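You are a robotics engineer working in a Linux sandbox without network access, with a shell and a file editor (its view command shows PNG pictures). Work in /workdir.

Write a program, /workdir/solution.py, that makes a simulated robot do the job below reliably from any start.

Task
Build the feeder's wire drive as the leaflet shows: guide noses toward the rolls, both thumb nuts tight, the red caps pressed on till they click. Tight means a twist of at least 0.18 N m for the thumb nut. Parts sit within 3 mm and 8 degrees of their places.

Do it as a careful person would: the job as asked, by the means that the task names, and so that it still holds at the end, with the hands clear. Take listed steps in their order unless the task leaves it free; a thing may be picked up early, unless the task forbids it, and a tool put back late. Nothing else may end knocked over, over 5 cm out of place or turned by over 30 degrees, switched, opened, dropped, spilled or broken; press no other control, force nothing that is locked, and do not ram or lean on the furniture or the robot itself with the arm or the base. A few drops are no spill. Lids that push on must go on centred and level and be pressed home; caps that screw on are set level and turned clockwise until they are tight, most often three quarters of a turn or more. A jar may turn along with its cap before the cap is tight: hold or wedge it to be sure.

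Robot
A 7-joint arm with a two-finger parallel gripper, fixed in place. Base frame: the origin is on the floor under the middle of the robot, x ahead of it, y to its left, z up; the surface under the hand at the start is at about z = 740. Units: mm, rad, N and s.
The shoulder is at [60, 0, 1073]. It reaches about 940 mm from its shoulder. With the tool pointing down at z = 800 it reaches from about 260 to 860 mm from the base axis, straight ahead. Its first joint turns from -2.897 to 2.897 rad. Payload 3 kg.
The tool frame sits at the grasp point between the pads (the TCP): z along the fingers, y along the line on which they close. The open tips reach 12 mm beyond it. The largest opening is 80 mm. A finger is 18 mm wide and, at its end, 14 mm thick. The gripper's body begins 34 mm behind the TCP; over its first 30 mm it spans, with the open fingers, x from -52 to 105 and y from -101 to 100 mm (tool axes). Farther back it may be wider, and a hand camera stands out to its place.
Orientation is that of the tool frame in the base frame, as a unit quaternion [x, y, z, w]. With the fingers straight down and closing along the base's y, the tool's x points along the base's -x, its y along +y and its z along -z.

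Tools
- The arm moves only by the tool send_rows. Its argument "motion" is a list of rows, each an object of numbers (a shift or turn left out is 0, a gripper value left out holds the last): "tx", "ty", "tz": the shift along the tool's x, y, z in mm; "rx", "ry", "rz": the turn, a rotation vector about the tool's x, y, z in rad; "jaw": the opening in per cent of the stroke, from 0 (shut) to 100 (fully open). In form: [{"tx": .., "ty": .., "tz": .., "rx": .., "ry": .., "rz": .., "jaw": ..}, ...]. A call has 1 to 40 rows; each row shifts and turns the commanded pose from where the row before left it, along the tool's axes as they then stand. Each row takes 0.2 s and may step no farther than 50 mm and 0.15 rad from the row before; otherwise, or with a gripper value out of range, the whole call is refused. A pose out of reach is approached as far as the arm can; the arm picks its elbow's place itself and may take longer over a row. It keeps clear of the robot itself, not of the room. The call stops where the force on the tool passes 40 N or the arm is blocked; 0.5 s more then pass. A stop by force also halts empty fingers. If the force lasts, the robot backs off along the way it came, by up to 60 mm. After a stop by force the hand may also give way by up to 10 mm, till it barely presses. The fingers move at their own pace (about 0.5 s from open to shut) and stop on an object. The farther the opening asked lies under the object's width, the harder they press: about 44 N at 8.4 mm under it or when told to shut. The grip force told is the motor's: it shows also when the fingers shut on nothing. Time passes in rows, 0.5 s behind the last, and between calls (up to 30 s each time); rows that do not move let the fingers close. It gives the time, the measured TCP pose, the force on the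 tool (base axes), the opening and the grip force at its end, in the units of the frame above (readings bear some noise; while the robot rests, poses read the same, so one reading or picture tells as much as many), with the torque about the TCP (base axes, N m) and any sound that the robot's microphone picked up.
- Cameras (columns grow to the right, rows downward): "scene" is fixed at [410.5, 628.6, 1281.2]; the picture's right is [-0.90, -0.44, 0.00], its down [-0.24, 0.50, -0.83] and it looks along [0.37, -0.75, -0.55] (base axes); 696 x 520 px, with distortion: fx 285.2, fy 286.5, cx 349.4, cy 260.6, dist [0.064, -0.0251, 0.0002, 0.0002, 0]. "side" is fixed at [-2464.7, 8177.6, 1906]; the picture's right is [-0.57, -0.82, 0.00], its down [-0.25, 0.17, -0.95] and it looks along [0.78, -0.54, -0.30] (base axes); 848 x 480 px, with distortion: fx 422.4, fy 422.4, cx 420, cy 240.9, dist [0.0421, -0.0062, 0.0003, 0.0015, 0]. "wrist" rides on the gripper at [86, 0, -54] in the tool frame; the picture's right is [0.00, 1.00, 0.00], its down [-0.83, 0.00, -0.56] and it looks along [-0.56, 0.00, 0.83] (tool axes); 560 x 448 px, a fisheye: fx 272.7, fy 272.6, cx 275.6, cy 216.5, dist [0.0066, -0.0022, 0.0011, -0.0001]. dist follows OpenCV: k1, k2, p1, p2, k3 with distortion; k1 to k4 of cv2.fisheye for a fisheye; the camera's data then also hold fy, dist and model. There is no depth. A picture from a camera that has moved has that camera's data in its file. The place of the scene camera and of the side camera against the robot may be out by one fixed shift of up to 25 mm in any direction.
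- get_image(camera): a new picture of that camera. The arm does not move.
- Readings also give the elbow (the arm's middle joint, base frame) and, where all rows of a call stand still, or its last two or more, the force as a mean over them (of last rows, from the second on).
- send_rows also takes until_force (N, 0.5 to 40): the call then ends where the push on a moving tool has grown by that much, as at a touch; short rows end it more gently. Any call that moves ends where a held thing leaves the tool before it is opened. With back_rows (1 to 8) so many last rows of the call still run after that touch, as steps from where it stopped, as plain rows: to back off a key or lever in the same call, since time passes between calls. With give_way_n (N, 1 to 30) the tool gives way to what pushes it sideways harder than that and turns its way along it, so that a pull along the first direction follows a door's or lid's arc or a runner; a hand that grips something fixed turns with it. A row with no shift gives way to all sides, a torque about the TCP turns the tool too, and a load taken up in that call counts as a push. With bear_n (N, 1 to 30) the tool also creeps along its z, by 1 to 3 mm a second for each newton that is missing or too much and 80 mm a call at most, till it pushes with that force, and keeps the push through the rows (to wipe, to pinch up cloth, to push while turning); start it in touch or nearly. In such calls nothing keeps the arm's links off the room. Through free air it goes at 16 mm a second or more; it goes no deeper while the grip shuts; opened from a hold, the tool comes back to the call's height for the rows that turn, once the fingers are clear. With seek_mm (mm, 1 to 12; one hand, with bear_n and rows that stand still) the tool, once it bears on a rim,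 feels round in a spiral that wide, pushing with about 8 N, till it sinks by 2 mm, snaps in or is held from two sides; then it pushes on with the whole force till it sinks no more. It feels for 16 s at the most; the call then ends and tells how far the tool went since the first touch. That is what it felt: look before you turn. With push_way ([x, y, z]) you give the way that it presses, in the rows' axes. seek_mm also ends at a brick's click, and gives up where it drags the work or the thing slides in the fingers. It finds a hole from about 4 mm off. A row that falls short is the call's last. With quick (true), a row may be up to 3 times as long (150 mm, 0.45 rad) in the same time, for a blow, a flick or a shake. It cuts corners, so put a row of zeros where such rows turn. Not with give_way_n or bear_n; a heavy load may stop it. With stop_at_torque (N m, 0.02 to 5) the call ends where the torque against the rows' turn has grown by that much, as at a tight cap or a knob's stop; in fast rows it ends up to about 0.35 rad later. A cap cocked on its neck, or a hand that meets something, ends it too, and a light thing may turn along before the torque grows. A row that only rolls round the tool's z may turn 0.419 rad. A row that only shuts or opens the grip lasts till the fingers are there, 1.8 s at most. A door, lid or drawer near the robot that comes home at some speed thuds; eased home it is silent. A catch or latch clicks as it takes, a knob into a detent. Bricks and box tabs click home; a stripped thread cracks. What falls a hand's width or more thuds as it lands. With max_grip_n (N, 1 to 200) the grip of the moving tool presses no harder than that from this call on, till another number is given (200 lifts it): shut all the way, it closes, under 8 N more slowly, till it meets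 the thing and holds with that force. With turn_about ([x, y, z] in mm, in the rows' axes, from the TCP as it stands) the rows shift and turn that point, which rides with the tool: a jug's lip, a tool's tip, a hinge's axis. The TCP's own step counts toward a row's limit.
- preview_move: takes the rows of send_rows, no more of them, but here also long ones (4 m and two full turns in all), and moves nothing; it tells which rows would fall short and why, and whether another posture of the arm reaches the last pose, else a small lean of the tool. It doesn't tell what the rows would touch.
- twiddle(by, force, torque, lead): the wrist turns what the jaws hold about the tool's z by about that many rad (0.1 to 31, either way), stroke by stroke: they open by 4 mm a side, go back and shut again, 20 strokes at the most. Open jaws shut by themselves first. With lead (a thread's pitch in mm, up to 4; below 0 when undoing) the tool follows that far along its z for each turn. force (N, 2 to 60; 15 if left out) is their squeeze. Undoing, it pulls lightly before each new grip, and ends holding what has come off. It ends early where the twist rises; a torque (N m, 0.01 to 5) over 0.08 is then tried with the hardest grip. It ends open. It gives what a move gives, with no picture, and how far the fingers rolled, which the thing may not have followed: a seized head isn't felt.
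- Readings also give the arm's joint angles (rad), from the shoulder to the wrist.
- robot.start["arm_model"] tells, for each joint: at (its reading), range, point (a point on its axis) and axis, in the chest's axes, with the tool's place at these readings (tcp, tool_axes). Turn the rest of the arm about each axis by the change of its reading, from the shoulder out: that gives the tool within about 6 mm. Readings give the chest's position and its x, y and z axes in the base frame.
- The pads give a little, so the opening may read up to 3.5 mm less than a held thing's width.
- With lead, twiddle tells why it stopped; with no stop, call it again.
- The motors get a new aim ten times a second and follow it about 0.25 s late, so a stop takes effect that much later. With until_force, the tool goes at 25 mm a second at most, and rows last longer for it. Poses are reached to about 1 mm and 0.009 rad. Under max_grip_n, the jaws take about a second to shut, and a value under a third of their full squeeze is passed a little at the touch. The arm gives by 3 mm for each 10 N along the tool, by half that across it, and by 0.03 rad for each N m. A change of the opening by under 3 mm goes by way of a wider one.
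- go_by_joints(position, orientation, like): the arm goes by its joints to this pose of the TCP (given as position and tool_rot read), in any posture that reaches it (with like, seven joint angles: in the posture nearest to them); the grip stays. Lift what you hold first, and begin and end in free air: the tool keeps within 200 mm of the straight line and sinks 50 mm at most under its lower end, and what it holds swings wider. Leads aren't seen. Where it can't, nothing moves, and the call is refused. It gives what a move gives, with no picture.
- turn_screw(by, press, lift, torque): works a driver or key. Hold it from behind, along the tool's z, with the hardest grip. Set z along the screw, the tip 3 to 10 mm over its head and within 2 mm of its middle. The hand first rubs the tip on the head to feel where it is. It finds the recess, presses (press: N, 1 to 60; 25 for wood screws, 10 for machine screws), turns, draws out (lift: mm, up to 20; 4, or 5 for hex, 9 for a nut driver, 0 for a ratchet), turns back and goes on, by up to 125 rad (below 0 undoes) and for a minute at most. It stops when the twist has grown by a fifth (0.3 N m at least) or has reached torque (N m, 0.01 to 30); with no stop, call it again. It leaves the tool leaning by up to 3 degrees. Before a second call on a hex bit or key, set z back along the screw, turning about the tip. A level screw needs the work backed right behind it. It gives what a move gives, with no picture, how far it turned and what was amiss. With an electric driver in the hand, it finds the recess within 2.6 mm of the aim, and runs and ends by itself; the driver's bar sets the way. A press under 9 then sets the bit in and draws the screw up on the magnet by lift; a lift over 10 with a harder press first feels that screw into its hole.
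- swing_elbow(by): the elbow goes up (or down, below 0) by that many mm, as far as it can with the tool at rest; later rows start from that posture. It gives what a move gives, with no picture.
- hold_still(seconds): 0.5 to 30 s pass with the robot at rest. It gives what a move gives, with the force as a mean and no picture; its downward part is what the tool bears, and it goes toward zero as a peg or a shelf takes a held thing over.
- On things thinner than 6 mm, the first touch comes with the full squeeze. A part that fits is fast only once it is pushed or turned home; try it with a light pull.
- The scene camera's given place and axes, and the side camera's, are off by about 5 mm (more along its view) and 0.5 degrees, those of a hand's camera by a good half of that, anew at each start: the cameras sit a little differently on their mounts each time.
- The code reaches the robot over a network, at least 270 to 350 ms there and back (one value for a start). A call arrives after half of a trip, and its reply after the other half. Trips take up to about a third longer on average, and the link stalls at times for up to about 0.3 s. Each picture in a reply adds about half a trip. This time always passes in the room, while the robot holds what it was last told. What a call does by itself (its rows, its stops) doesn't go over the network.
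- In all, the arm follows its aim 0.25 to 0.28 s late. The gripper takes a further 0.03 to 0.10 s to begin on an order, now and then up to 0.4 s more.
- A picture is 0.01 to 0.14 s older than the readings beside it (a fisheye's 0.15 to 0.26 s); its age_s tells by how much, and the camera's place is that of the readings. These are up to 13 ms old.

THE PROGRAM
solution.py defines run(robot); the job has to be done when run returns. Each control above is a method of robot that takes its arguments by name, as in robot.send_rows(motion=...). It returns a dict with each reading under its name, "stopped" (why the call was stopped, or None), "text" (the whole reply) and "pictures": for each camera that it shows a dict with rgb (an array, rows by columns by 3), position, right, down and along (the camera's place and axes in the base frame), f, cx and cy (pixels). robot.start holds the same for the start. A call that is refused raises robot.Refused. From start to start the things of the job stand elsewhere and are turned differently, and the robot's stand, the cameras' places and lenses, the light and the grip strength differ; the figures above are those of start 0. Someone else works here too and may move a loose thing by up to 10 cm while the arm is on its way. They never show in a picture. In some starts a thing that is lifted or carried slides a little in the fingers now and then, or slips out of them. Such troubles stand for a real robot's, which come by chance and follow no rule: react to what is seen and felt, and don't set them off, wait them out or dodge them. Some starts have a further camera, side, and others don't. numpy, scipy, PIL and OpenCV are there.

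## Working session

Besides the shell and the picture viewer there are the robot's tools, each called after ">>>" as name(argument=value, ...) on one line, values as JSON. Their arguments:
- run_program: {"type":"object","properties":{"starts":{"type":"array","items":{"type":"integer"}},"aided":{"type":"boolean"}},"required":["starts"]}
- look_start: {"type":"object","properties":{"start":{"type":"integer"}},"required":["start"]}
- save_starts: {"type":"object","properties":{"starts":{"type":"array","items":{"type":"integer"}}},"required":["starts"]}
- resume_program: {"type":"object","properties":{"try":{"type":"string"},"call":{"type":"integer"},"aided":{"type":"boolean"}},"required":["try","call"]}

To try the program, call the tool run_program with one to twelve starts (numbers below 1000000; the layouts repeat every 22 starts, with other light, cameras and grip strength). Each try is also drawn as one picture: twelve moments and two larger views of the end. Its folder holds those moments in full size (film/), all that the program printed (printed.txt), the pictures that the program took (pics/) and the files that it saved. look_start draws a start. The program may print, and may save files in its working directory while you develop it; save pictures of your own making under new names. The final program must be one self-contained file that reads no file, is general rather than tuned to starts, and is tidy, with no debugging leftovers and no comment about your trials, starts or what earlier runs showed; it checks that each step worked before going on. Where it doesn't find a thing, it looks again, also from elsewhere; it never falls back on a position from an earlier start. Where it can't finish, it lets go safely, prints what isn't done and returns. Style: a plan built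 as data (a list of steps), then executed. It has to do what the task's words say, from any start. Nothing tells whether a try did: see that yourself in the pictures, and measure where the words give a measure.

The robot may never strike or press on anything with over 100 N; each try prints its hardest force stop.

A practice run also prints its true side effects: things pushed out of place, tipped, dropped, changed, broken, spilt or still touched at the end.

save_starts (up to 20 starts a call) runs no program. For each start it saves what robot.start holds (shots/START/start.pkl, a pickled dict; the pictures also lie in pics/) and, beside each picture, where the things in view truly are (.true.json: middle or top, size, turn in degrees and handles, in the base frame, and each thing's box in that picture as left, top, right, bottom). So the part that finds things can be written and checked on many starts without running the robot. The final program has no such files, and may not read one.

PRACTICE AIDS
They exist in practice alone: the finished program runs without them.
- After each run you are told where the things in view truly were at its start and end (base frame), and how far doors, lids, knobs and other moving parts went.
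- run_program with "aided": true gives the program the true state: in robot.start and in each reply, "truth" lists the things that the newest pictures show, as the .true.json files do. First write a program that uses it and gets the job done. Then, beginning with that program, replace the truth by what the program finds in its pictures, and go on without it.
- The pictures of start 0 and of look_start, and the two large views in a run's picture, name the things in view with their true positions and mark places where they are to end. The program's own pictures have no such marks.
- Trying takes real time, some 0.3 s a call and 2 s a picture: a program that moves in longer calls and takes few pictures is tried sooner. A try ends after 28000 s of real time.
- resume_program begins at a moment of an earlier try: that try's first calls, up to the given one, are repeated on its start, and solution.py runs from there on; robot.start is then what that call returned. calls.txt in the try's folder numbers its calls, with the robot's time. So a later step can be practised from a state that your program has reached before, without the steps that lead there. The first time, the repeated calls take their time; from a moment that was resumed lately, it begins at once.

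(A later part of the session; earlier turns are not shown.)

```bash
cd /workdir && cat src/c_*.py
```

```text
# ------------------------------------------------------------------------------------ vision

class View:
    """One picture with its camera's model and the hand that stands in it."""

    def __init__(self, picture, tool=None, width=80):
        self.rgb = np.ascontiguousarray(picture["rgb"]).astype(np.float32)
        axes = np.array([picture["right"], picture["down"], picture["along"]], float).T
        self.told = pose(picture["position"], Rotation.from_matrix(axes).as_rotvec())
        self.frame, self.tool, self.width = self.told, tool, width
        self.focal = np.array([picture["f"], picture.get("fy", picture["f"])], float)
        self.centre = np.array([picture["cx"], picture["cy"]], float)
        self.lens = np.array(picture.get("dist", np.zeros(5)), float)
        self.fisheye = picture.get("model") == "fisheye"
        self.tone = cv2.GaussianBlur((self.rgb + 12) ** 0.6 * 9, (0, 0), 0.6)
        across, down = (cv2.Scharr(self.tone, -1, dx, 1 - dx) / 32 for dx in (1, 0))
        power = (across ** 2 + down ** 2).mean(-1) + 16
        self.grain = np.dstack([(across ** 2 - down ** 2).mean(-1) / power,
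                                (2 * across * down).mean(-1) / power])

    @property
    def eye(self):
        return self.frame[:3, 3]

    def softened(self, pixels):
        """The view with its edges spread out, for a coarse search."""
        view = copy.copy(self)
        view.grain = cv2.GaussianBlur(self.grain, (0, 0), pixels)
        return view

    def project(self, points):
        local = (points - self.eye) @ self.frame[:3, :3]
        off_axis = norm(local[..., :2], axis=-1) + 1e-9
        angle = np.arctan2(off_axis, local[..., 2])
        if self.fisheye:
            spread = angle * np.polyval([*self.lens[3::-1], 1], angle ** 2)
        else:
            slope = np.tan(np.minimum(angle, 1.05))
            spread = slope * np.polyval([*self.lens[[4, 1, 0]], 1], slope ** 2)
        return self.centre + self.focal * local[..., :2] * (spread / off_axis)[..., None]

    def covers(self, points):
        """Which points fall into the picture."""
        pixels = self.project(points)
        inside = ((pixels > 3) & (pixels < np.array(self.rgb.shape[1::-1]) - 4)).all(-1)
        return inside & (unit(points - self.eye) @ self.frame[:3, 2] > np.cos(1.05))

    def sees(self, points, screens=()):
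        """Which points fall into the picture with neither the hand nor a screen before them."""
        seen = self.covers(points)
        if self.tool is not None:
            screens = [Body(gripper_shape(round(self.width)), self.tool), *screens]
        for body in screens:
            seen &= ~body.blocks(points, self.eye)
        return seen


def sample(image, pixels):
    flat = pixels.reshape(len(pixels), -1, 2).astype(np.float32)
    values = cv2.remap(image, flat, None, cv2.INTER_LINEAR, borderMode=cv2.BORDER_REPLICATE)
    return values.reshape(pixels.shape[:-1] + image.shape[2:])


def seen_edges(view, body, screens, most=2000):
    """A body's visible edge points: in its own frame, in the picture, and their normals there."""
    edges = body.shape.edges(apply(inv(body.frame), view.eye))
    edges = edges[::1 + len(edges) // most]
    edges = edges[view.sees(apply(body.frame, edges[:, :3]), screens)]
    placed = carried(body.frame, edges)
    pixels = view.project(placed[:, :3])
    along = unit(view.project(placed[:, :3] + 0.1 * placed[:, 3:]) - pixels)
    return edges[:, :3], pixels, along[:, ::-1] * (1, -1)


def agreement(view, pixels, normals):
    """Near 1 where the picture has an edge with that normal, 0 on average elsewhere."""
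    grain = sample(view.grain, pixels)
    nx, ny = normals[..., 0], normals[..., 1]
    return grain[..., 0] * (nx * nx - ny * ny) + grain[..., 1] * 2 * nx * ny


def evidence(views, body, screens=()):
    """The agreement of each visible edge point in each view."""
    scores = []
    for view in views:
        _, pixels, normals = seen_edges(view, body, screens)
        if len(pixels):
            scores.extend(agreement(view, pixels, normals))
    return scores


def likeness(views, body, screens=()):
    """How well a body's edges show in the views, from 0 to 1."""
    scores = evidence(views, body, screens)
    return sum(scores) / (len(scores) + 5)


def match_edges(view, body, screens, reach):
    """Pairs each visible edge point with the best edge within `reach` pixels across it."""
    points, pixels, normals = seen_edges(view, body, screens)
    if not len(points):
        return points, pixels, normals, np.zeros(0)
    offsets = np.arange(-reach - 1, reach + 1.1, 0.5)
    line = pixels[:, None] + offsets[:, None] * normals[:, None]
    along = (normals[:, ::-1] * (-1, 1))[:, None]
    profile = np.mean([sample(view.tone, line + step * along) for step in (-1, 0, 1)], 0)
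    slope = norm(profile[:, 2:] - profile[:, :-2], axis=-1)
    before, here, after = slope[:, :-2], slope[:, 1:-1], slope[:, 2:]
    offsets = offsets[2:-2]
    merit = (here >= before) * (here > after) * here ** 2 / (here ** 2 + 100)
    best = np.arange(len(points)), (merit * np.exp(-(offsets / reach) ** 2)).argmax(1)
    fine = 0.25 * (after - before)[best] / ((2 * here - before - after)[best] + 1e-6)
    found = offsets[best[1]] + np.clip(fine, -0.25, 0.25)
    targets = pixels + found[:, None] * normals
    weights = np.sqrt(merit[best] * np.clip(agreement(view, targets, normals), 0, 1))
    return points, targets, normals, weights


def ground_grid(centre, half, cell):
    steps = np.arange(-half, half + cell / 2, cell)
    xs, ys = np.meshgrid(steps, steps)
    return centre + np.dstack([xs, ys, 0 * xs])


def best_shift(views, body, shifts, screens, most=150):
    """Tries a body at small shifts. Gives the best likeness and the body there."""
    total, count = np.zeros(len(shifts)), 5
    for view in views:
        points, pixels, normals = seen_edges(view, body, screens, most)
        if len(points):
            points = apply(body.frame, points)
            rates = np.array([view.project(points + axis) - pixels for axis in (X, Y, Z)])
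            total += agreement(view, pixels + np.tensordot(shifts, rates, 1), normals).sum(1)
            count += len(points)
    return total.max() / count, body.at(moved(body.frame, shifts[total.argmax()]))


def search(views, body, half, cell, yaws=(0,), screens=()):
    """Tries a body at a grid of level shifts. Gives the best for each yaw, the likeliest first."""
    shifts = ground_grid(np.zeros(3), half, cell).reshape(-1, 3)
    turned = [body.at(moved(body.frame, turn=yaw * Z, about=body.pivot)) for yaw in yaws]
    found = [best_shift(views, guess, shifts, screens) for guess in turned]
    return [guess for _, guess in sorted(found, key=lambda entry: -entry[0])]


def fit(views, body, place, freedom, screens=(), reaches=(4, 3, 2, 1.5), guesses=None):
    """Fits a body's edges to the views. `place` turns parameters into the body's pose, and
    `freedom` tells by how much each of them is expected to differ from 0. `guesses` may give
    the body as it appears in each view."""
    freedom = np.array(freedom, float)
    values, ones = np.zeros(len(freedom)), np.eye(len(freedom))

    def misfit(values):
        frame = place(values * freedom)
        return np.concatenate([
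            ((view.project(apply(frame, points)) - targets) * normals).sum(1) * weights
            for view, (points, targets, normals, weights) in zip(views, matches)])

    for reach in reaches:
        placed = [body.at(place(values * freedom))] * len(views)
        matches = [match_edges(view, guess, screens, reach)
                   for view, guess in zip(views, guesses or placed)]
        errors, guesses = misfit(values), None
        rates = np.array([misfit(values + 1e-3 * one) - errors for one in ones]) / 1e-3
        for _ in range(6):
            trust = rates / (1 + (3 * errors / reach) ** 2)
            step = -np.linalg.solve(trust @ rates.T + 0.1 * ones, trust @ errors + 0.1 * values)
            values, errors = values + step, errors + step @ rates
    return body.at(place(values * freedom))


def adjust(views, body, freedom, screens=(), reaches=(4, 3, 2, 1.5), axes=np.eye(4)):
    """Fits a body that may shift along and turn about the axes of a frame."""
    def place(values):
        return moved(body.frame, *(values.reshape(2, 3) @ axes[:3, :3].T), about=body.middle)

    return fit(views, body, place, freedom, screens, reaches)
```

```bash
cd /workdir && cat src/d_*.py
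```

```text
# ------------------------------------------------------------------------------ finding things

CELL = 4.0
LEVEL = (4, 4, 0, 0, 0, 0.1)
FREE = (4, 4, 4, 0.3, 0.3, 0.3)
PAINTS = ("red", "blue", "brass", "green", "dark", "light", "shade", "table")


def best_match(grid, half, yaws, score):
    """The best pose of a pattern on a grid; `score` is given the pattern's own coordinates."""
    patch, found = ground_grid(np.zeros(3), half, CELL), []
    for yaw in yaws:
        scores = score(patch @ heading(yaw), abs(patch @ heading(yaw + np.pi / 2)))
        best = np.unravel_index(scores.argmax(), scores.shape)
        found.append((scores[best], pose(grid[best], yaw * Z)))
    return max(found, key=lambda entry: entry[0])


def contrast(image, inner, outer):
    return cv2.filter2D(image, -1, inner / inner.sum() - outer / outer.sum())


def spot_feeder(view, centre, half):
    """Looks for the grey plate with its white label. Gives a score (over 1 is clear) and a pose."""
    grid = ground_grid(centre, half, CELL)
    colour = sample(view.rgb, view.project(grid)) * view.covers(grid)[..., None]
    red, blue, light = colour[..., 0], colour[..., 2], colour.mean(-1)
    grey = ((blue > 0.86 * red) & (blue < 1.5 * red) & (light > 25)).astype(np.float32)

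    def score(x, y):
        beyond, off_label = np.maximum(abs(x) - 62, y - 111), np.maximum(abs(x + 55) - 6, y - 50)
        label = contrast(np.log(light + 10), off_label < 0,
                         (off_label > 4) & (x < -35) & (beyond < -1))
        return (contrast(grey, beyond < -2, (beyond > 4) & (beyond < 24))
                + 0.6 * np.clip(label, -0.5, 0.5))

    return best_match(grid, 176, turns(90), score)


def tint(colour):
    """Red against green, green against blue, and brightness, as logarithms."""
    return np.log(colour + 10) @ np.array([[1, 0, 1 / 3], [-1, 1, 1 / 3], [0, -1, 1 / 3]])


def table_tint(views, feeder):
    points = apply(feeder.frame, ground_grid(-PLATE_HEIGHT * Z, 160, 8).reshape(-1, 3))
    colours = [sample(view.rgb, view.project(points))[view.sees(points, [feeder])]
               for view in views]
    return np.median(tint(np.vstack(colours)), 0)


def paints_at(view, points, table):
    """The paint that a view shows at each point, judged against the table's tint."""
    column, row = view.project(points).round().astype(int).T
    red, yellow, bright = (tint(view.rgb[row, column]) - table).T
    neutral = red + yellow < -0.3
    tests = [red > 0.45, yellow < -0.58, (yellow > 0.32) & (red > -0.2),
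             red < 0.6 * yellow - 0.2, neutral & (bright < -0.7), neutral, bright < -0.7]
    return np.select(tests, range(len(tests)), len(tests))


def coverage(view, part, screens, table):
    """The share of a part's place in a view that shows something other than the table."""
    points = part.hull + 0.3 * (part.pivot - part.hull)
    paints = paints_at(view, points[view.sees(points, screens)], table)
    return (paints < PAINTS.index("shade")).sum() / (len(paints) + 1)


def paint_map(views, grid, screens, table, rise=0):
    """For each cell, at a rise above it, the share of the views that show each paint."""
    flat = grid.reshape(-1, 3) + rise * Z
    counts = np.zeros((len(flat), len(PAINTS)), np.float32)
    for view in views:
        sights = view.eye - flat
        seen = np.flatnonzero(norm(sights[:, :2], axis=1) < 1.6 * sights[:, 2])
        below = flat[seen] - rise * sights[seen] / sights[seen, 2:]
        seen = seen[view.sees(below, screens)]
        counts[seen, paints_at(view, flat[seen], table)] += 1
    return (counts / (counts.sum(1, keepdims=True) + 0.3)).reshape(grid.shape[:2] + (-1,))


def table_top(shares):
    """Which cells of a map of the paints lie on the table."""
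    bare = cv2.erode(np.uint8(shares[..., -1] > 0.5), np.ones((3, 3)))
    _, labels, stats, _ = cv2.connectedComponentsWithStats(bare)
    bare = np.uint8(labels == 1 + stats[1:, cv2.CC_STAT_AREA].argmax())
    return cv2.fillConvexPoly(bare, cv2.convexHull(cv2.findNonZero(bare)), 1) > 0


def find_leaflet(views, feeder, table):
    """The leaflet that stands behind the feeder, or None."""
    grid = ground_grid(apply(feeder.frame, (200, 0, -PLATE_HEIGHT)), 480, CELL)
    shares = paint_map(views, grid, [feeder], table)
    covered = shares.any(-1) - 2 * (shares[..., PAINTS.index("shade"):].sum(-1) > 0.2)

    def score(x, y):
        beyond = np.maximum(-x, y - 210)
        return contrast(np.float32(covered), (beyond < 0) & (x < 60),
                        (beyond > 0) & (beyond < 30) & (x < 60))

    yaws = bearing(feeder.frame[:3, 0]) + np.arange(-40, 41, 2) * DEG
    leaflet = Body(LEAFLET, best_match(grid, 256, yaws, score)[1] @ spin(LEAFLET_LEAN * Y))
    leaflet = search(views, leaflet, 24, 2, np.arange(-2, 3) * DEG, [feeder])[0]
    leaflet = adjust(views, leaflet, LEVEL, [feeder])
    return leaflet if likeness(views, leaflet, [feeder]) > 0.5 else None


def visibility(view, body, screens):
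    return view.sees(body.hull[::3], screens).mean()


def clearest(views, body, screens, count=4):
    """The views that show the most of a body, and show it largest."""
    def worth(view):
        return visibility(view, body, screens) ** 2 / norm(view.eye - body.middle)

    return sorted(views, key=worth, reverse=True)[:count]


def locate(views, part, screens, half=14):
    """Fits a part in any yaw near where it is thought to be. Gives a score near 1 and the part."""
    yaws = np.arange(0, 2 * np.pi / len(part.kind.turns) - 0.1, 10 * DEG)
    guesses = search(views, part, half, 1.4, yaws, screens)[:3]
    guesses.append(part.at(moved(guesses[0].frame, turn=np.pi * Z, about=guesses[0].pivot)))
    fits = [adjust(views, guess, LEVEL, screens, (3, 2, 1.5)) for guess in guesses]
    best = max(fits, key=lambda fitted: sum(evidence(views, fitted, screens)))
    return likeness(views, best, screens) / part.kind.likeness, best


def peaks(image, least, most):
    """Rows and columns of the highest local maxima."""
    cells = np.argwhere((image > least) & (image == cv2.dilate(image, np.ones((7, 7)))))
    return sorted(map(tuple, cells), key=lambda cell: -image[cell])[:most]


def find_parts(views, grid, shares, screens, wanted):
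    """Finds the wanted kinds of parts where a map of the paints shows their colours."""
    parts = []
    for kind in KINDS:
        count, found = sum(other is kind for other in wanted), []
        blur = 0.28 * (kind.shape.high - kind.shape.low)[:2].min() / CELL + 0.5
        share = cv2.GaussianBlur(shares[..., PAINTS.index(kind.paint)], (0, 0), blur)
        for cell in peaks(share, 0.08, 12 if count else 0):
            part = Body(kind.shape, pose(grid[cell]), kind)
            others = parts + [other for _, other in found]
            if all(other.distance(part.pivot) > 5 for other in others + screens):
                score, part = locate(clearest(views, part, screens), part, screens)
                if score > 0.55 and all(part.gap(other, 0) > -2 for other in others):
                    found.append((score * share[cell] ** 0.5, part))
        parts += [part for _, part in sorted(found, key=lambda entry: -entry[0])[:count]]
    return parts


def attitudes(kind, step):
    """Orientations of a part, about a step apart, that all look different."""
    for tilt in np.linspace(0, np.pi, 1 + 2 * round(np.pi / 2 / step)):
        for way in turns(max(1, round(2 * np.pi * np.sin(tilt) / step))):
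            for roll in np.arange(0, 2 * np.pi / len(kind.turns) - 0.1, step):
                yield spin(tilt * heading(way)) @ spin(roll * Z)


def locate_fallen(views, kind, centre, screens):
    """Fits a part that may lie any way up near a point. Gives a score near 1 and the part."""
    shape, size = kind.shape, kind.shape.radius
    soft = [view.softened(0.07 * size * view.focal[0] / norm(view.eye - centre)) for view in views]
    shifts = np.array(list(itertools.product(np.linspace(-0.6, 0.6, 9) * size, repeat=3)))
    bodies = [Body(shape, pose(centre) @ turn @ pose(-shape.middle), kind)
              for turn in attitudes(kind, 22.5 * DEG)]
    guesses = sorted((best_shift(soft, body, shifts, (), 60) for body in bodies),
                     key=lambda entry: -entry[0])

    def fitted(guess):
        return adjust(views, guess, FREE, screens, (6, 4, 3, 2, 1.5))

    def merit(part):
        return sum(np.array(evidence(views, part, screens)) - 0.15)

    best = max((fitted(guess) for _, guess in guesses[:20]), key=merit)
    flips = [pose(shape.middle * Z, np.pi * axis) @ pose(-shape.middle * Z) for axis in (X, Y, Z)]
    fits = [best] + [fitted(best.at(best.frame @ flip)) for flip in flips]
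    best = max(fits, key=merit)
    DBG.append([(round(merit(f)), round(float(f.frame[:3,2]@best.frame[:3,2]),1)) for f in fits])
    return likeness(views, best, screens) / kind.likeness, best
DBG=[]
```

```bash
cd /workdir && cat src/e_*.py src/f_*.py
```

```text
# --------------------------------------------------------------------------------------- arm

DOWN = spin(np.pi * Y)
STROKE = 80.0


class Trouble(Exception):
    """A step did not go as planned."""


def downward(position, yaw, pitch=0.0):
    """A tool pose with the fingers down and the camera behind them; pitch swings them ahead."""
    return pose(position, yaw * Z) @ spin(-pitch * Y) @ DOWN


def lean_of(tool):
    return swing(-Z, tool[:3, 2])


def yaw_of(tool):
    return bearing(-(spin(-lean_of(tool)) @ tool)[:3, 0])


def between(first, second, share):
    step = inv(first) @ second
    return first @ pose(share * step[:3, 3], share * rotvec(step))


class Chain:
    """The arm's kinematics."""

    def __init__(self, start):
        model = start["arm_model"]
        chest = pose(start["chest position"])
        self.rest, self.limits = np.array(model["at"]), np.array(model["range"])
        self.points, self.axes = apply(chest, model["point"]), unit(np.array(model["axis"]))
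        turn = Rotation.from_matrix(np.array(model["tool_axes"]).T).as_rotvec()
        self.tool = chest @ pose(model["tcp"], turn)
        self.shoulder, elbow, wrist = self.points[[1, 3, 5]]
        self.span = norm(elbow - self.shoulder) + norm(wrist - elbow)
        wrist = apply(inv(self.tool), wrist)
        self.wrist_back, self.wrist_aside = -wrist[2], norm(wrist[:2])

    def forward(self, joints):
        """The tool's pose, and each joint's axis and a point on it."""
        frame, axes, points = np.eye(4), [], []
        for axis, point, angle in zip(self.axes, self.points, joints - self.rest):
            axes.append(frame[:3, :3] @ axis)
            points.append(apply(frame, point))
            joint = spin(angle * axis)
            joint[:3, 3] = point - joint[:3, :3] @ point
            frame = frame @ joint
        return frame @ self.tool, np.array(axes), np.array(points)

    def spare_reach(self, tool):
        x, y, z = apply(inv(tool), self.shoulder)
        return self.span - np.hypot(z + self.wrist_back, np.hypot(x, y) - self.wrist_aside)

    def azimuth(self, point):
        return bearing(point - self.shoulder)

    def twist(self, tool):
        """The tool's yaw against the arm's direction, counted within the wrist's range."""
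        middle = -self.limits[6].mean()
        return middle + wrap(yaw_of(tool) - self.azimuth(tool[:3, 3]) - middle)

    def above(self, tool, height, radius=np.inf):
        """A pose lifted to a height, and drawn in to a radius or as far as the reach needs."""
        inward = (self.shoulder - tool[:3, 3]) * (1, 1, 0)
        tool = moved(tool, max(0, height - tool[2, 3]) * Z)
        need = max(0, norm(inward) - radius, 1.2 * (8 - self.spare_reach(tool)))
        return moved(tool, need * unit(inward))

    def leaned(self, tool):
        """A pose leaned about the fingertips as far as the reach needs."""
        lack = max(0, 10 - self.spare_reach(tool))
        axis = np.cross(heading(self.azimuth(tool[:3, 3])), Z)
        return moved(tool, turn=lack / self.wrist_back * axis, about=apply(tool, TIP * Z))

    def posture(self, tool, spare=4.0):
        """Joint angles with the elbow up and clear of the joints' ends, or None."""
        if self.spare_reach(tool) < spare:
            return None
        joints = np.array([self.azimuth(tool[:3, 3]), 0.6, 0, 1.7, 0, 0.9, -self.twist(tool)])
        ease = np.array([1, 1, 0.3, 1, 1, 1, 1])
        for _ in range(25):
            now, axes, points = self.forward(joints)
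            error = np.r_[(tool - now)[:3, 3] / 300, rotvec(tool @ inv(now))]
            if norm(error) < 1e-3:
                room = np.minimum(joints - self.limits[:, 0], self.limits[:, 1] - joints)
                return joints if room.min() > 0.1 and abs(joints[2]) < 1.0 else None
            rates = np.hstack([np.cross(axes, now[:3, 3] - points) / 300, axes]).T * ease
            step = ease * (rates.T @ np.linalg.solve(rates @ rates.T + 1e-4 * np.eye(6), error))
            joints = joints + step / max(1, abs(step).max() / 0.4)
        return None


class Arm:
    """Moves the tool through poses and keeps the newest readings."""

    def __init__(self, robot):
        self.robot, self.chain, self.sounds = robot, Chain(robot.start), []
        self.read(robot.start)

    def read(self, reply):
        self.text, self.stopped = reply["text"], reply["stopped"]
        if not self.stopped and "leant on" in self.text:
            self.stopped = "the arm touched something"
        self.tool = pose(reply["position"], Rotation.from_quat(reply["tool_rot"]).as_rotvec())
        self.width, self.joints = reply["gripper_width"], np.array(reply["joint angles"])
        self.sounds += re.findall(r"\w+", " ".join(re.findall("heard: (.*)", self.text)))

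    def call(self, control, **arguments):
        try:
            self.read(getattr(self.robot, control)(**arguments))
        except self.robot.Refused as refusal:
            raise Trouble(f"a move was refused ({refusal})") from refusal

    def rows(self, poses, step, turn):
        rows, last = [], self.tool
        for target in poses:
            distance, angle = apart(last, target)
            count, first = int(max(distance / step, angle / turn)) + 1, last
            for index in range(count):
                here = between(first, target, (index + 1) / count)
                change = inv(last) @ here
                values = np.r_[change[:3, 3], rotvec(change)].round(6).tolist()
                rows.append(dict(zip(("tx", "ty", "tz", "rx", "ry", "rz"), values)))
                last = here
        return rows

    def send(self, poses, jaw=None, step=40, turn=0.14, **options):
        """Goes through the poses, or as far as it gets."""
        rows = self.rows(poses, step, turn)
        if jaw is not None:
            rows[0]["jaw"] = float(np.clip(100 * jaw / STROKE, 0, 100))
        for first in range(0, len(rows), 40):
            self.call("send_rows", motion=rows[first:first + 40], **options)
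            if self.stopped:
                break

    def move(self, poses, within=6.0, **options):
        """Goes through the poses and corrects what is left over at the last."""
        for _ in range(3):
            self.send(poses, **options)
            if self.stopped:
                raise Trouble(f"the hand did not arrive ({self.stopped})")
            poses, (distance, angle) = poses[-1:], apart(self.tool, poses[-1])
            if distance < within or distance > 25:
                break
        if distance > 6 or angle > 0.05:
            raise Trouble("the hand fell short")

    def rest(self, rows=3, **options):
        self.send([self.tool] * rows, **options)

    def back_off(self, distance):
        """Draws the hand back along the fingers, as far as the arm allows."""
        target = self.tool @ pose(-distance * Z)
        for _ in range(3):
            if apart(self.tool, target)[0] > 4:
                self.send([target], step=15)

    def swing_to(self, target):
        """Goes by the joints, in stages where the way is long. Both ends must be in free air."""
        first, last = self.joints, self.chain.posture(target)
        if last is None:
            raise Trouble("a pose is out of reach")
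        stages = int((abs(last - first) / (0.8, 0.9, 0.9, 1.3, 1.5, 1.5, 7)).max()) + 1
        for stage in range(1, stages + 1):
            joints = first + (last - first) * stage / stages
            tool = target if stage == stages else self.chain.forward(joints)[0]
            self.call("go_by_joints", position=tool[:3, 3].tolist(), like=joints.tolist(),
                      orientation=Rotation.from_matrix(tool[:3, :3]).as_quat().tolist())
            if self.stopped:
                raise Trouble(f"the hand did not arrive ({self.stopped})")


class Eye:
    """The wrist camera, with its true place on the hand."""

    def __init__(self, arm):
        self.arm = arm
        self.mount = inv(arm.tool) @ View(arm.robot.start["pictures"]["wrist"]).told
        self.offset, self.correction = np.zeros(3), np.eye(4)

    def look(self):
        picture = self.arm.robot.get_image(camera="wrist")["pictures"]["wrist"]
        return self.corrected(View(picture, self.arm.tool, self.arm.width))

    def corrected(self, view):
        view.frame = pose(-self.offset) @ view.told @ self.correction
        return view

    def tool_in(self, view):
        """The tool's pose in a view; the picture's data tell it more finely than the readings."""
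        return view.frame @ inv(self.mount @ self.correction)

    def facing(self, target, yaw, pitch, distance, lead=20 * DEG):
        """The tool pose that shows the target at a distance and at an angle off the tool's z."""
        sight = distance * np.array([-np.sin(lead), 0, np.cos(lead)])
        return downward(target, yaw, pitch) @ pose(-self.mount[:3, 3] - sight)

    def calibrate(self, views, feeder):
        """Fits the camera's place on the hand and the feeder's pose to views from all round."""
        turns = Rotation.from_matrix([(inv(view.tool) @ view.told)[:3, :3] for view in views])
        lever = np.linalg.lstsq(
            np.vstack([np.c_[view.tool[:3, :3], X, Y] for view in views]),
            np.concatenate([(view.told - view.tool)[:3, 3] for view in views]), rcond=None)[0]
        self.mount, self.offset = pose(lever[:3], turns.mean().as_rotvec()), np.r_[lever[3:], 0]

        def place(values):
            self.correction = pose(values[4:7], values[7:])
            for view in views:
                self.corrected(view)
            return moved(feeder.frame, values[:3], values[3] * Z)

        guesses = [search([view], feeder, 16, 1)[0] for view in views]
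        guesses = [adjust([view], guess, (5, 5, 5, 0, 0, 0.03))
                   for view, guess in zip(views, guesses)]
        return fit(views, feeder, place, (10, 10, 10, 0.1, 2, 2, 4, 0.006, 0.006, 0.006),
                   reaches=(6, 3, 2, 1.5, 1.5), guesses=guesses)
```

```bash
cd /workdir && cat src/g_*.py
```

```text
# ---------------------------------------------------------------------------------- planning

BITE = 6.0
TRAVEL = 165.0
BACK_OFF = pose(-50 * Z)

# In the part's frame: where the open hand goes, and where it is once the fingers have shut.
Grasp = namedtuple("Grasp", "tool hold width opening")
Trial = namedtuple("Trial", "cost choice shares grasp", defaults=[None] * 3)
IMPOSSIBLE = 100


def stands(part):
    return part.frame[2, 2] > 0.999


def grasp_of(part, grip, side, pitch=0, roll=0, yaw=0, ahead=0, aside=0, rise=0):
    """A grasp that may lean and lie off the middle; shutting undoes its roll, yaw and aside."""
    point = apply(part.frame, grip.point) + rise * Z
    square = bearing(part.frame[:3, :3] @ grip.axis) + side * np.pi / 2
    back = inv(part.frame)
    hold = back @ downward(point, square, pitch) @ pose((ahead, 0, -BITE))
    tool = (back @ downward(point, square + yaw, pitch) @ spin(roll * X)
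            @ pose((ahead, aside, -BITE)))
    x, y, z = apply(inv(tool), part.shape.hull).T
    half = abs(y[(abs(x) < 12) & (z < 12.5)]).max(initial=grip.width / 2)
    return Grasp(tool, hold, grip.width, 2 * round(half) + 10)


def level_grips(part, grips):
    return [(grip, side) for grip in grips for side in (-1, 1)
            if abs(part.frame[2, :3] @ grip.axis) < 0.12]


def way_out(tool):
    """Poses on the way from a grasp back along the fingers and then up."""
    return [moved(tool @ pose(-back * Z), up * Z)
            for back, up in ((0, 0), (12, 0), (30, 0), (50, 0), (50, 35), (50, 75))]


class Bench:
    """What stands where, and how the hand gets about in between."""

    def __init__(self, chain, feeder):
        self.chain, self.feeder = chain, feeder
        self.fixed, self.loose, self.spots = [feeder], [], []
        self.table = feeder.frame[2, 3] - PLATE_HEIGHT
        self.random = np.random.default_rng(0)

    def things(self, but=None):
        return self.fixed + [part for part in self.loose if part is not but]

    def room(self, shape, frames, but=None, enough=8):
        """The least distance that a shape keeps from all things at these poses."""
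        for frame, thing in itertools.product(frames, self.things(but)):
            enough = Body(shape, frame).gap(thing, enough)
        return enough

    def reaches(self, tool, spare=5):
        """Whether the arm reaches a pose with its wrist and forearm clear of everything."""
        joints = self.chain.posture(tool, spare)
        if joints is None:
            return False
        _, axes, (_, _, _, elbow, _, wrist, _) = self.chain.forward(joints)
        links = wrist + np.array([0 * X, 70 * axes[5], -70 * axes[5], 0.25 * (elbow - wrist)])
        gaps = [links[:, 2] - self.table] + [thing.distance(links) for thing in self.things()]
        return np.min(gaps) > 70

    def is_free(self, tool):
        """Whether the open hand can go to a pose and has ample room there."""
        return self.reaches(tool, 10) and self.is_clear([tool], STROKE, enough=20)

    def is_clear(self, path, width, load=None, enough=8, but=None):
        """Whether the hand and its load (a body in the tool's frame) have room at these poses."""
        bodies = [Body(hand_shape(round(width)), np.eye(4))] + [load] * bool(load)
        return all(self.room(body.shape, [tool @ body.frame], but, enough) >= enough
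                   for tool in path for body in bodies)

    def shortfall(self, part, grasp, but):
        """By how many mm a grasp lacks reach or room (0 if it can be made), and its room."""
        tool, hand = part.frame @ grasp.tool, hand_shape(min(grasp.opening, STROKE))
        shut = Body(gripper_shape(grasp.width + 2), part.frame @ grasp.hold)
        lacks = [grasp.opening - STROKE - 3, 5 - self.chain.spare_reach(tool),
                 self.table + 1.8 - apply(tool, hand.hull)[:, 2].min(), 0.3 - shut.gap(part, 1),
                 3 - self.room(hand, [tool], but, 3)]
        if max(lacks) > 0:
            return 10 + np.maximum(lacks, 0).sum(), 0
        path = np.array(way_out(tool))
        room, loads = self.room(hand, path, but), path @ inv(grasp.hold)
        wedged = min(1.5, self.room(part.shape, [part.frame], but, 2) - 0.5)
        lacks = [3 - room, wedged - self.room(part.shape, loads[1:], but, 2),
                 20 * (not (self.reaches(tool) and self.reaches(tool @ BACK_OFF)))]
        return np.maximum(lacks, 0).sum(), room

    def upright_grasp(self, part, but):
        """The handiest grasp from straight above on a part that stands upright, or None."""
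        grasps = [grasp_of(part, *choice) for choice in level_grips(part, part.kind.grips)]
        grasps.sort(key=lambda grasp: abs(self.chain.twist(part.frame @ grasp.tool) - 0.2))
        best, most = None, 0
        for grasp in grasps if part.frame[2, 2] > 0.999 else []:
            lack, room = self.shortfall(part, grasp, but)
            if not lack and room > most:
                best, most = grasp, room
            if most > 7:
                break
        return best

    def any_grasp(self, part):
        """The least awkward grasp, found by trial and error, and how awkward it is."""
        def rated(choice, shares):
            grip, shares = choice[0], np.clip(shares, (-1,) * 5 + (0,), 1)
            values = shares * (0.9, 0.35, grip.play, 5, 20, grip.rise)
            grasp = grasp_of(part, *choice, *values)
            lack, room = self.shortfall(part, grasp, part)
            cost = (abs(values) @ (0, 12, 3, 0.25, 0.15, 0.25) + 0.4 * (8 - room)
                    + (2 if stands(part) else 10) * norm(lean_of(grasp.hold))
                    + all(grip is not usual for usual in part.kind.grips))
            return Trial(cost + 20 * lack + IMPOSSIBLE * (lack > 0), choice, shares, grasp)

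        def cheapest(trials, count):
            return sorted(trials, key=lambda trial: trial.cost)[:count]

        def improved(trial, rounds, spread):
            for _ in range(rounds):
                step = self.random.normal(0, spread, 6) * self.random.integers(2, size=6)
                trial, = cheapest([trial, rated(trial.choice, trial.shares + step)], 1)
            return trial

        trials = [cheapest([rated(choice, (pitch, 0, 0, 0, 0, 1))
                            for pitch in (-0.8, -0.55, -0.28, 0, 0.28, 0.55, 0.8)], 1)[0]
                  for choice in level_grips(part, part.kind.grips + part.kind.spare_grips)]
        for count, rounds, spread in ((16, 20, 0.4), (6, 60, 0.25), (2, 150, 0.12)):
            trials = [improved(trial, rounds, spread) for trial in cheapest(trials, count)]
        return cheapest(trials + [Trial(IMPOSSIBLE)], 1)[0]

    def is_open(self, part, but):
        """Whether a part can be taken with no more than a lean of the hand."""
        choices = level_grips(part, part.kind.grips + part.kind.spare_grips)
        grasps = (grasp_of(part, grip, side, pitch, rise=grip.rise)
                  for pitch in (0, 0.25, -0.25) for grip, side in choices)
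        return any(not self.shortfall(part, grasp, but)[0] for grasp in grasps)

    def drag(self, part):
        """How shut fingertips on a part's top can pull it into the open: the tool's poses and
        the part's shift; or None."""
        top = np.r_[part.pivot[:2], part.hull[:, 2].max()]
        offsets = [0 * X] + [share * part.kind.grips[0].width * heading(way)
                             for share in (0.2, 0.43) for way in turns(8)]
        tools = [downward(top + offset, yaw, pitch) @ pose((-8 * np.sign(pitch), 0, -TIP))
                 for pitch in (0, 0.15, -0.15) for offset in offsets[:9 if pitch else None]
                 for yaw in turns(24)]
        tools = [tool for tool in tools
                 if self.is_clear([self.chain.leaned(tool)], 0, enough=3, but=part)]
        wedged = min(1.5, self.room(part.shape, [part.frame], part, 2) - 0.5)
        for length in (22, 35, 50, 70, 100, 130, 160):
            lines = [np.linspace(0 * X, length * heading(way), length // 6 + 2) for way in turns(48)]
            rooms = [[self.room(part.shape, [moved(part.frame, shift)], part) for shift in line]
                     for line in lines]
            for room, line in sorted(zip(rooms, lines), key=lambda entry: -sum(entry[0])):
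                if min(room) > wedged and all(
                        self.is_open(part.at(moved(part.frame, end)), part) for end in line[-2:]):
                    for tool in tools:
                        path = [self.chain.leaned(moved(tool, shift)) for shift in line]
                        if (self.is_clear(path, 0, enough=1.5, but=part)
                                and self.reaches(path[0] @ BACK_OFF) and self.reaches(path[-1])):
                            return path, line[-1]
        return None

    def free_place(self, load, grasp, tool):
        """A held part as it is let go on the nearest open spot: as upright as the hand allows."""
        hand = hand_shape(grasp.width + 8)

        def lowered(spot, yaw, pitch):
            part = load.at(downward(spot, yaw, pitch) @ load.frame)
            return part.at(moved(part.frame, (self.table - part.hull[:, 2].min()) * Z))

        def fault(pitch):
            part = lowered(0 * X, 0, pitch)
            lowest = apply(part.frame @ grasp.hold, hand.hull)[:, 2].min()
            return max(0, self.table + 1.5 - lowest) - part.frame[2, 2]

        level = np.arctan2(-grasp.hold[2, 0], -grasp.hold[2, 2])
        pitch = min([level, *np.arange(-50, 51) * DEG], key=fault)
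        for spot in sorted(self.spots, key=lambda spot: norm(spot - tool[:3, 3])):
            if (all(other.distance(spot) > 70 for other in self.loose)
                    and all(other.distance(spot + 40 * Z) > 115 for other in self.fixed)):
                for turn in sorted(wrap(np.array(turns(8))), key=abs):
                    part = lowered(spot, yaw_of(tool) + turn, pitch)
                    path = way_out(part.frame @ grasp.hold)[:4]
                    if self.room(hand, path) >= 8 and all(map(self.reaches, path[::3])) and (
                            pitch != level or self.upright_grasp(part, None)):
                        return part
        raise Trouble(f"there is no free place for the {load.kind.name}")

    def seating(self, seat, grasp):
        """Of the ways in which a held part fits its seat, the one that suits the hand best."""
        def merit(way):
            tool = moved(way.frame @ grasp.hold, max(0, seat.kind.fitting.lowest) * Z)
            return (self.room(hand_shape(grasp.width + 8), [tool], enough=5)
                    - abs(self.chain.twist(tool) - 0.3) + 50 * self.reaches(tool))

        return max((seat.at(seat.frame @ spin(turn * Z)) for turn in seat.kind.turns), key=merit)

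    def low_way(self, start, end, width, load):
        """Poses along a direct way through free air that rises no more than it must."""
        chain = self.chain
        ends = [np.r_[tool[:3, 3], lean_of(tool), chain.twist(tool)] for tool in (start, end)]
        change = ends[1] - ends[0]
        count = 3 + int(max(norm(change[:2]) / 25, norm(change[3:]) / 0.11))
        floor = max(self.table + 68, min(start[2, 3], end[2, 3]))
        tools, heights = [], []
        for x, y, _, *lean, twist in np.linspace(*ends, count)[1:-1]:
            point = np.array([x, y, floor])
            tools.append(moved(downward(point, chain.azimuth(point) + twist), turn=lean))
            for height in np.arange(floor, self.table + 300, 12):
                if self.is_clear([chain.above(tools[-1], height)], width, load, 10):
                    heights.append(height)
                    break
            else:
                raise Trouble("there is no clear way for the hand")
        heights, steps = np.r_[start[2, 3], heights, end[2, 3]], np.arange(count)
        heights = (heights - 25 * np.maximum(abs(steps - steps[:, None]) - 1, 0)).max(1)
        path = [chain.above(*entry) for entry in zip([start, *tools, end], heights)]
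        return [start] + [tool for tool in path
                          if min(abs(tool - other).max() for other in (start, end)) > 0.01] + [end]

    def high_way(self, start, end):
        """A way for the empty hand: the legs before and after a swing of the joints."""
        chain = self.chain
        for height, radius in itertools.product((TRAVEL, TRAVEL + 60), (np.inf, 680, 560)):
            ups, downs = ([chain.above(tool, self.table + height, limit)
                           for limit in (np.inf, radius)] for tool in (start, end))
            first, last = chain.posture(ups[1]), chain.posture(downs[1])
            if first is not None and last is not None:
                path = [chain.forward(joints)[0] for joints in np.linspace(first, last, 16)[1:-1]]
                if self.is_clear(path, STROKE):
                    return ups, downs[::-1] + [end]
        raise Trouble("there is no clear way for the hand")
```

```bash
cd /workdir && cat src/h_*.py; cat tmp/dbg.py
```

```text
# --------------------------------------------------------------------------------------- job

# Looks at the feeder from all round: yaw, pitch, distance, lead.
ROUND_TOUR = [(0, 10, 170, 25), (-85, 20, 210, 30), (-85, -25, 200, 10), (-40, 0, 150, 35),
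              (40, 0, 150, 35), (85, 20, 210, 30), (85, -25, 200, 10), (175, 0, 200, 35)]
# Looks over the table: azimuth from the feeder's, radius, pitch.
WIDE_TOUR = [(30, 540, -15), (28, 760, -5), (0, 760, -5),
             (-28, 760, -5), (-30, 540, -15), (0, 540, -15)]
TABLE_GUESS = 740.0
TIGHT = 0.18


class Job:
    """The steps of the work."""

    def __init__(self, robot, seats):
        self.robot, self.empty_seats = robot, seats
        self.arm = Arm(robot)
        self.eye = Eye(self.arm)
        self.bench = self.tint = self.held = self.grasp = None
        self.close_views = []

    def glide(self, target, jaw=None, **options):
        """Takes the hand, with what it holds, to a pose by a low and direct way."""
        arm = self.arm
        start = arm.tool @ BACK_OFF if self.held else arm.tool
        way = self.bench.low_way(start, target, max(arm.width, jaw or 0), self.held)
        arm.move(way, jaw=jaw, **options)
        self.check_grip()

    def tour(self, tools):
        """Takes a picture from each of the poses that the hand can go to."""
        arm, views = self.arm, []
        for tool in filter(self.bench.is_free, tools):
            before, after = self.bench.high_way(arm.tool, tool)
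            if apart(arm.tool, before[-1])[0] > 3:
                arm.move(before)
            arm.swing_to(after[0])
            if arm.width < STROKE - 3 or apart(arm.tool, tool)[0] > 3:
                arm.move(after, jaw=STROKE)
            views.append(self.eye.look())
        return views

    def tour_feeder(self):
        centre = self.bench.feeder.frame[:3, 3]
        ahead = self.arm.chain.azimuth(centre)
        return self.tour(self.eye.facing(centre, ahead + yaw * DEG, pitch * DEG, far, lead * DEG)
                         for yaw, pitch, far, lead in ROUND_TOUR)

    def tour_table(self):
        chain = self.arm.chain
        ahead = chain.azimuth(self.bench.feeder.middle) + self.bench.random.uniform(-0.06, 0.06)
        hub = chain.shoulder * (1, 1, 0) + (self.bench.table + 260) * Z
        return self.tour(downward(hub + radius * heading(ahead + side * DEG), ahead + side * DEG,
                                  pitch * DEG) for side, radius, pitch in WIDE_TOUR)

    def find_feeder(self):
        arm, eye = self.arm, self.eye
        scene = View(self.robot.get_image(camera="scene")["pictures"]["scene"])
        _, frame = max((spot_feeder(view, (TABLE_GUESS + PLATE_HEIGHT) * Z, 1000)
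                        for view in (scene, eye.look())), key=lambda entry: entry[0])
        arm.swing_to(eye.facing(frame[:3, 3], arm.chain.azimuth(frame[:3, 3]), 0, 300))
        views = [eye.look()]
        frame = spot_feeder(views[0], frame[:3, 3], 240)[1]
        fits = [adjust(views, Body(FEEDER, frame @ spin(turn * Z)), (10, 10, 10, 0, 0, 0.1),
                       reaches=(10, 6, 4, 2)) for turn in turns(2)]
        self.bench = Bench(arm.chain, max(fits, key=lambda body: likeness(views, body)))
        print('flip', [round(likeness(views, body),2) for body in fits])
        views += self.tour_feeder()
        feeder = eye.calibrate(views, self.bench.feeder)
        print('feeder', feeder.frame[:3,3], likeness(views, feeder), len(views))
        if likeness(views, feeder) < 0.45:
            raise Trouble("the feeder was not made out")
        self.tint = table_tint(views, feeder)
        leaflet = find_leaflet(views, feeder, self.tint)
        if leaflet is None:
            raise Trouble("the leaflet was not made out")
        self.bench, self.close_views = Bench(arm.chain, feeder), views
        self.bench.fixed.append(leaflet)

    def survey(self):
        """Finds the parts that are still to be fitted, and the open spots of the table."""
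        bench = self.bench
        views, self.close_views = (self.close_views or self.tour_feeder()) + self.tour_table(), []
        grid = ground_grid(apply(bench.feeder.frame, -PLATE_HEIGHT * Z), 600, CELL)
        radius = norm((grid - bench.chain.shoulder)[..., :2], axis=-1)
        shares = paint_map(views, grid, bench.fixed, self.tint, 16)
        shares *= (table_top(shares) & (radius < 915))[..., None]
        wanted = [seat.kind for seat in self.empty_seats]
        bench.loose = find_parts(views, grid, shares, bench.fixed, wanted)
        bare = cv2.distanceTransform(np.uint8(shares[..., -1] > 0.5), cv2.DIST_L2, 5) * CELL > 55
        bench.spots = grid[::5, ::5][(bare & (radius > 430) & (radius < 720))[::5, ::5]]
        print('survey', len(bench.loose), 'of', len(wanted), len(bench.spots))

    def sight(self, part):
        """Looks at a loose part from close by and corrects its pose."""
        ahead, others = self.arm.chain.azimuth(part.middle), self.bench.things(part)
        tools = [self.eye.facing(part.middle, ahead + yaw * DEG, pitch * DEG, far, lead * DEG)
                 for far, pitch, lead in ((190, 0, 25), (230, 0, 15), (260, 20, 20), (280, 0, 0))
                 for yaw in (0, 45, -45, 90, -90, 135, 180)]
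        tools.sort(key=lambda tool: round(5 * np.mean(np.any(
            [other.blocks(part.hull, (tool @ self.eye.mount)[:3, 3]) for other in others], 0))))
        views = self.tour(itertools.islice(filter(self.bench.is_free, tools), 1))
        if views:
            score, found = locate(views, part, others, 10)
            print(' sight %.2f %.2f' % (score, coverage(views[0], found, others, self.tint)), part.kind.name, (found.frame - part.frame)[:2, 3])
            if score + 0.3 * coverage(views[0], found, others, self.tint) < 0.65:
                raise Trouble(f"the {part.kind.name} is not where it was")
            part.frame = found.frame

    def check_grip(self):
        if self.held and abs(self.arm.width - self.grasp.width) > 3.5:
            raise Trouble(f"the {self.held.kind.name} has slipped")

    def take(self, part, grasp):
        arm, others = self.arm, self.bench.things(part)
        self.glide(part.frame @ grasp.tool @ BACK_OFF, min(grasp.opening, STROKE))
        views = [self.eye.look()]
        found = adjust(views, search(views, part, 3, 0.5, screens=others)[0],
                       (2, 2, 0, 0, 0, 0.04 * (len(part.kind.turns) < 8)), others, (3, 2, 1.5))
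        score = likeness(views, found, others) / part.kind.likeness
        print(' pre %.2f %.2f' % (score, visibility(views[0], part, others)), (found.frame - part.frame)[:2, 3])
        if score > 0.4 and visibility(views[0], part, others) > 0.6:
            part.frame = found.frame
        arm.move([part.frame @ grasp.tool], 0.8, step=5, until_force=8)
        self.shut_on(part, grasp)
        self.bench.loose.remove(part)

    def shut_on(self, part, grasp):
        arm = self.arm
        arm.rest(jaw=0)
        if abs(arm.width - grasp.width) > 3:
            arm.rest(jaw=grasp.opening)
            raise Trouble(f"the fingers missed the {part.kind.name}")
        off = (inv(part.frame @ grasp.tool) @ arm.tool)[:3, 3] * (1, 0, 1)
        self.grasp = grasp._replace(hold=grasp.hold @ pose(off))
        self.held = part.at(inv(self.grasp.hold))

    def let_go(self, back):
        """Opens the fingers a little and draws them back."""
        self.arm.rest(jaw=self.arm.width + 8)
        self.held = None
        self.arm.back_off(back)

    def put_down(self):
        part = self.bench.free_place(self.held, self.grasp, self.arm.tool)
        tool = part.frame @ self.grasp.hold
        self.glide(moved(tool, 14 * Z))
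        self.arm.send([moved(tool, -3 * Z)], step=2.5, until_force=4)
        self.check_grip()
        self.let_go(50)
        self.bench.loose.append(part)
        return part

    def drag(self, part, path, shift):
        arm = self.arm
        self.glide(path[0] @ BACK_OFF, 0)
        arm.move([moved(path[0], 4 * Z)], 0.8, step=5, until_force=8)
        arm.send([moved(path[0], -4 * Z)], step=2, until_force=4)
        print(' drag touch', (arm.tool - path[0])[:3, 3], shift)
        if not arm.stopped:
            raise Trouble(f"the {part.kind.name} is not where it was")
        arm.rest(bear_n=4)
        rise = (arm.tool - path[0])[2, 3] * Z
        arm.send([moved(tool, rise) for tool in path[1:]], step=3, bear_n=4)
        print(' drag end', (arm.tool - path[-1])[:3, 3], arm.stopped)
        part.frame = moved(part.frame, shift + (arm.tool - path[-1])[:3, 3] * (1, 1, 0))
        arm.back_off(50)

    def bring_out(self, part):
        """Does one thing that makes a part easier to take; gives the part as it then stands."""
        bench = self.bench
        trial = bench.any_grasp(part)
        print(' bring out', trial.cost, trial.shares)
        drag = trial.cost > 5.5 and stands(part) and bench.drag(part)
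        if drag:
            self.drag(part, *drag)
            return part
        if trial.grasp:
            self.take(part, trial.grasp)
            return self.put_down()
        for other in sorted(bench.loose, key=lambda other: norm(other.middle - part.middle))[1:4]:
            grasp = norm(other.middle - part.middle) < 140 and bench.any_grasp(other).grasp
            if grasp:
                self.sight(other)
                self.take(other, grasp)
                self.put_down()
                return part
        raise Trouble(f"the hand has no room at the {part.kind.name}")

    def on_feeder(self, place):
        return place.at(self.bench.feeder.frame @ place.frame)

    def clear_out(self):
        """Brings out the parts that would be hemmed in by the time their turn comes."""
        bench = self.bench
        for part in sorted(bench.loose, key=lambda part: -bench.feeder.distance(part.middle)):
            turn = max(n for n, seat in enumerate(self.empty_seats) if seat.kind is part.kind)
            later = Bench(bench.chain, bench.feeder)
            later.fixed = bench.fixed + list(map(self.on_feeder, self.empty_seats[:turn]))
            for _ in range(4):
                if bench.feeder.distance(part.middle) < 90 and not later.upright_grasp(part, None):
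                    self.sight(part)
                    part = self.bring_out(part)

    def fetch(self, kind):
        """Takes a part of this kind from straight above."""
        bench = self.bench
        parts = [part for part in bench.loose if part.kind is kind]
        if not parts:
            raise Trouble(f"no {kind.name} was found")
        part = max(parts, key=lambda part: bool(bench.upright_grasp(part, part)))
        for _ in range(6):
            self.sight(part)
            grasp = bench.upright_grasp(part, part)
            if grasp:
                return self.take(part, grasp)
            part = self.bring_out(part)
        raise Trouble(f"the {kind.name} could not be brought into the open")

    def insert(self, seat):
        """Leads the held part down into its seat, feeling for it where it meets a rim."""
        arm, fitting, tool = self.arm, seat.kind.fitting, seat.frame @ self.grasp.hold

        def height():
            return (arm.tool - tool)[2, 3]

        for turn in (0, 0.06, -0.06):
            path = [moved(tool, up * Z, turn * Z) for up in (fitting.clear, fitting.lowest)]
            if apart(arm.tool, path[0])[0] > 1.2:
                arm.move([moved(arm.tool, (fitting.clear - height()) * Z), path[0]], 1.2)
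            arm.send(path, step=2.5, until_force=8)
            self.check_grip()
            print(' down', (inv(seat.frame) @ arm.tool @ inv(self.grasp.hold))[:3, 3])
            if height() < fitting.entered:
                return
            arm.rest(12, bear_n=10, seek_mm=5)
            print(' seek', (inv(seat.frame) @ arm.tool @ inv(self.grasp.hold))[:3, 3], arm.stopped)
            self.check_grip()
            if height() < fitting.entered + 3 * ("it sank" in str(arm.stopped)):
                return
        raise Trouble(f"the {seat.kind.name} did not go in")

    def press(self, seat):
        """Presses a part home with the fingertips; gives how far it stands above its place."""
        arm, fitting = self.arm, seat.kind.fitting
        tool = downward(apply(seat.frame, fitting.top) + TIP * Z, yaw_of(arm.tool))
        clear = moved(tool, (arm.tool - tool)[2, 3] * Z)
        arm.move([clear] * 3, 1.5, jaw=fitting.straddle)
        for force in fitting.presses:
            arm.send([clear, moved(tool, -(4 + 0.6 * force) * Z)], step=2.5, until_force=force)
            height = (arm.tool - tool)[2, 3]
            print(' press %.1f' % height, force, arm.sounds)
            arm.back_off((clear - arm.tool)[2, 3])
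            if height < -2.5 or self.clicked():
                break
        return height

    def clicked(self):
        return [sound for sound in self.arm.sounds if sound in ("snap", "pop")][-1:] == ["snap"]

    def fit_part(self, place):
        arm, kind = self.arm, place.kind
        self.fetch(kind)
        grasp = self.grasp
        seat = self.bench.seating(self.on_feeder(place), grasp)
        self.glide(moved(seat.frame @ grasp.hold, kind.fitting.clear * Z))
        arm.sounds.clear()
        for _ in range(3):
            self.insert(seat)
            if kind is NUT:
                self.screw_on(seat)
            self.let_go(28)
            height = self.press(seat)
            if abs(height) < 2.5:
                self.bench.fixed.append(seat)
                self.empty_seats.remove(place)
                return
            if height < 0:
                break
            stuck = seat.at(moved(seat.frame, height * Z))
            arm.rest(jaw=grasp.opening)
            arm.move([stuck.frame @ grasp.tool], 1, step=5, until_force=8)
            self.shut_on(stuck, grasp._replace(hold=grasp.tool))
        raise Trouble(f"the {kind.name} does not sit in its place")

    def screw_on(self, seat):
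        arm = self.arm
        centred = moved(arm.tool, (seat.frame @ self.grasp.hold - arm.tool)[:3, 3] * (0.5, 0.5, 0))
        arm.send([centred @ spin(0.6 * Z)], bear_n=5)
        for _ in range(5):
            arm.call("twiddle", by=20, force=15, torque=0.3, lead=1)
            print(' twiddle', (inv(self.bench.feeder.frame) @ arm.tool)[:3, 3], arm.stopped)
            if arm.stopped:
                break
        arm.rest(jaw=0)
        start = arm.tool
        arm.send([arm.tool @ spin(0.7 * Z)], turn=0.03, stop_at_torque=0.3)
        print(' tight', np.array(apart(start, arm.tool))*100, arm.stopped)

    def recover(self):
        """Brings the hand into free air, and puts down what it holds."""
        if self.held and self.arm.width < 4:
            self.held = None
        if self.held:
            self.put_down()
        elif self.bench and self.arm.tool[2, 3] < self.bench.table + TRAVEL - 10:
            self.arm.back_off(50)


# -------------------------------------------------------------------------------------- plan

Step = namedtuple("Step", "text action arguments", defaults=[()])


def fitting_step(text, kind, x, y, z, yaw=0):
    return Step(text, Job.fit_part, [Body(kind.shape, pose((x, y, z), yaw * DEG * Z), kind)])


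SIDES = (("right", -1), ("left", 1))
PLAN = [
    Step("find the feeder", Job.find_feeder),
    Step("find the parts", Job.survey),
    Step("bring hemmed-in parts into the open", Job.clear_out),
    *[fitting_step(f"put the {name} hub on its shaft", HUB, SHAFT_X, side * SHAFT_Y, 4)
      for name, side in SIDES],
    *[fitting_step(f"put the {name} roll on its hub", ROLL, SHAFT_X, side * SHAFT_Y, 10)
      for name, side in SIDES],
    *[fitting_step(f"screw the {name} thumb nut tight", NUT, SHAFT_X, side * SHAFT_Y, 24)
      for name, side in SIDES],
    fitting_step("set the twin guide into its pocket", TWIN_GUIDE, WIRE_X, 0, 0, 90),
    *[fitting_step(f"set the {name} end guide into its pocket", END_GUIDE,
                   WIRE_X, side * POCKET_Y, 0, -90 * side) for name, side in SIDES],
    *[fitting_step(f"put the {name} pressure arm on its pins", ARM, PIN_X, side * SHAFT_Y, 0)
      for name, side in SIDES],
    *[fitting_step(f"press the {name} red cap on", CAP, PIN_X, side * TALL_PIN_Y, 29)
      for name, side in SIDES],
]


def run(robot):
    job = Job(robot, [step.arguments[0] for step in PLAN if step.arguments])
    for step in PLAN:
        print(step.text)
        for attempt in range(4):
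            try:
                if attempt:
                    job.recover()
                    job.survey()
                step.action(job, *step.arguments)
                break
            except Trouble as trouble:
                print("TROUBLE", trouble, job.arm.width)
        else:
            print("Not done", step.text)
            break
    job.arm.move([moved(job.arm.tool, 100 * Z)])


import pickle as _pickle, traceback as _tb
_run = run
class _Proxy:
    def __init__(s, robot):
        s._r = robot; s.start = robot.start; s.Refused = robot.Refused; s.log = [('start', {}, {k: v for k, v in robot.start.items() if k != 'pictures'}, None, '')]
    def __getattr__(s, name):
        def call(**kw):
            rep = getattr(s._r, name)(**kw); job = _JOB[0] if _JOB else None
            held = (job.held.kind.name, job.held.frame) if job and job.held else None
            s.log.append((name, {k: (len(v) if k == 'motion' else v) for k, v in kw.items()}, {k: v for k, v in rep.items() if k != 'pictures'}, held, '/'.join(f.name for f in _tb.extract_stack()[-8:-1] if f.name not in ('run','<module>','main'))))
            return rep
        return call
_JOB = []; _init = Job.__init__
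def _i(s, *a): _init(s, *a); _JOB.append(s)
Job.__init__ = _i
_print = print; _LINES = []
def run(robot):
    global print
    np.set_printoptions(suppress=True, precision=1, linewidth=200); p = _Proxy(robot)
    def print(*a):
        t = ' '.join(map(str, a)); _LINES.append(f'[{len(p.log)-1}] ' + t)
        if re.search('TROUBLE|rouble|Not done|one:', t): _print(_LINES[-1][:200])
    try: _run(p)
    except Exception: _print(_tb.format_exc()[-900:]); _LINES.append(_tb.format_exc())
    finally:
        job = _JOB[0]; open('dbg.txt', 'w').write('\n'.join(_LINES) + '\n')
        _pickle.dump((p.log, (job.eye.mount, job.eye.offset, job.eye.correction), job.bench and [b.frame for b in job.bench.fixed[:2]], job.tint), open('log.pkl', 'wb'))
```

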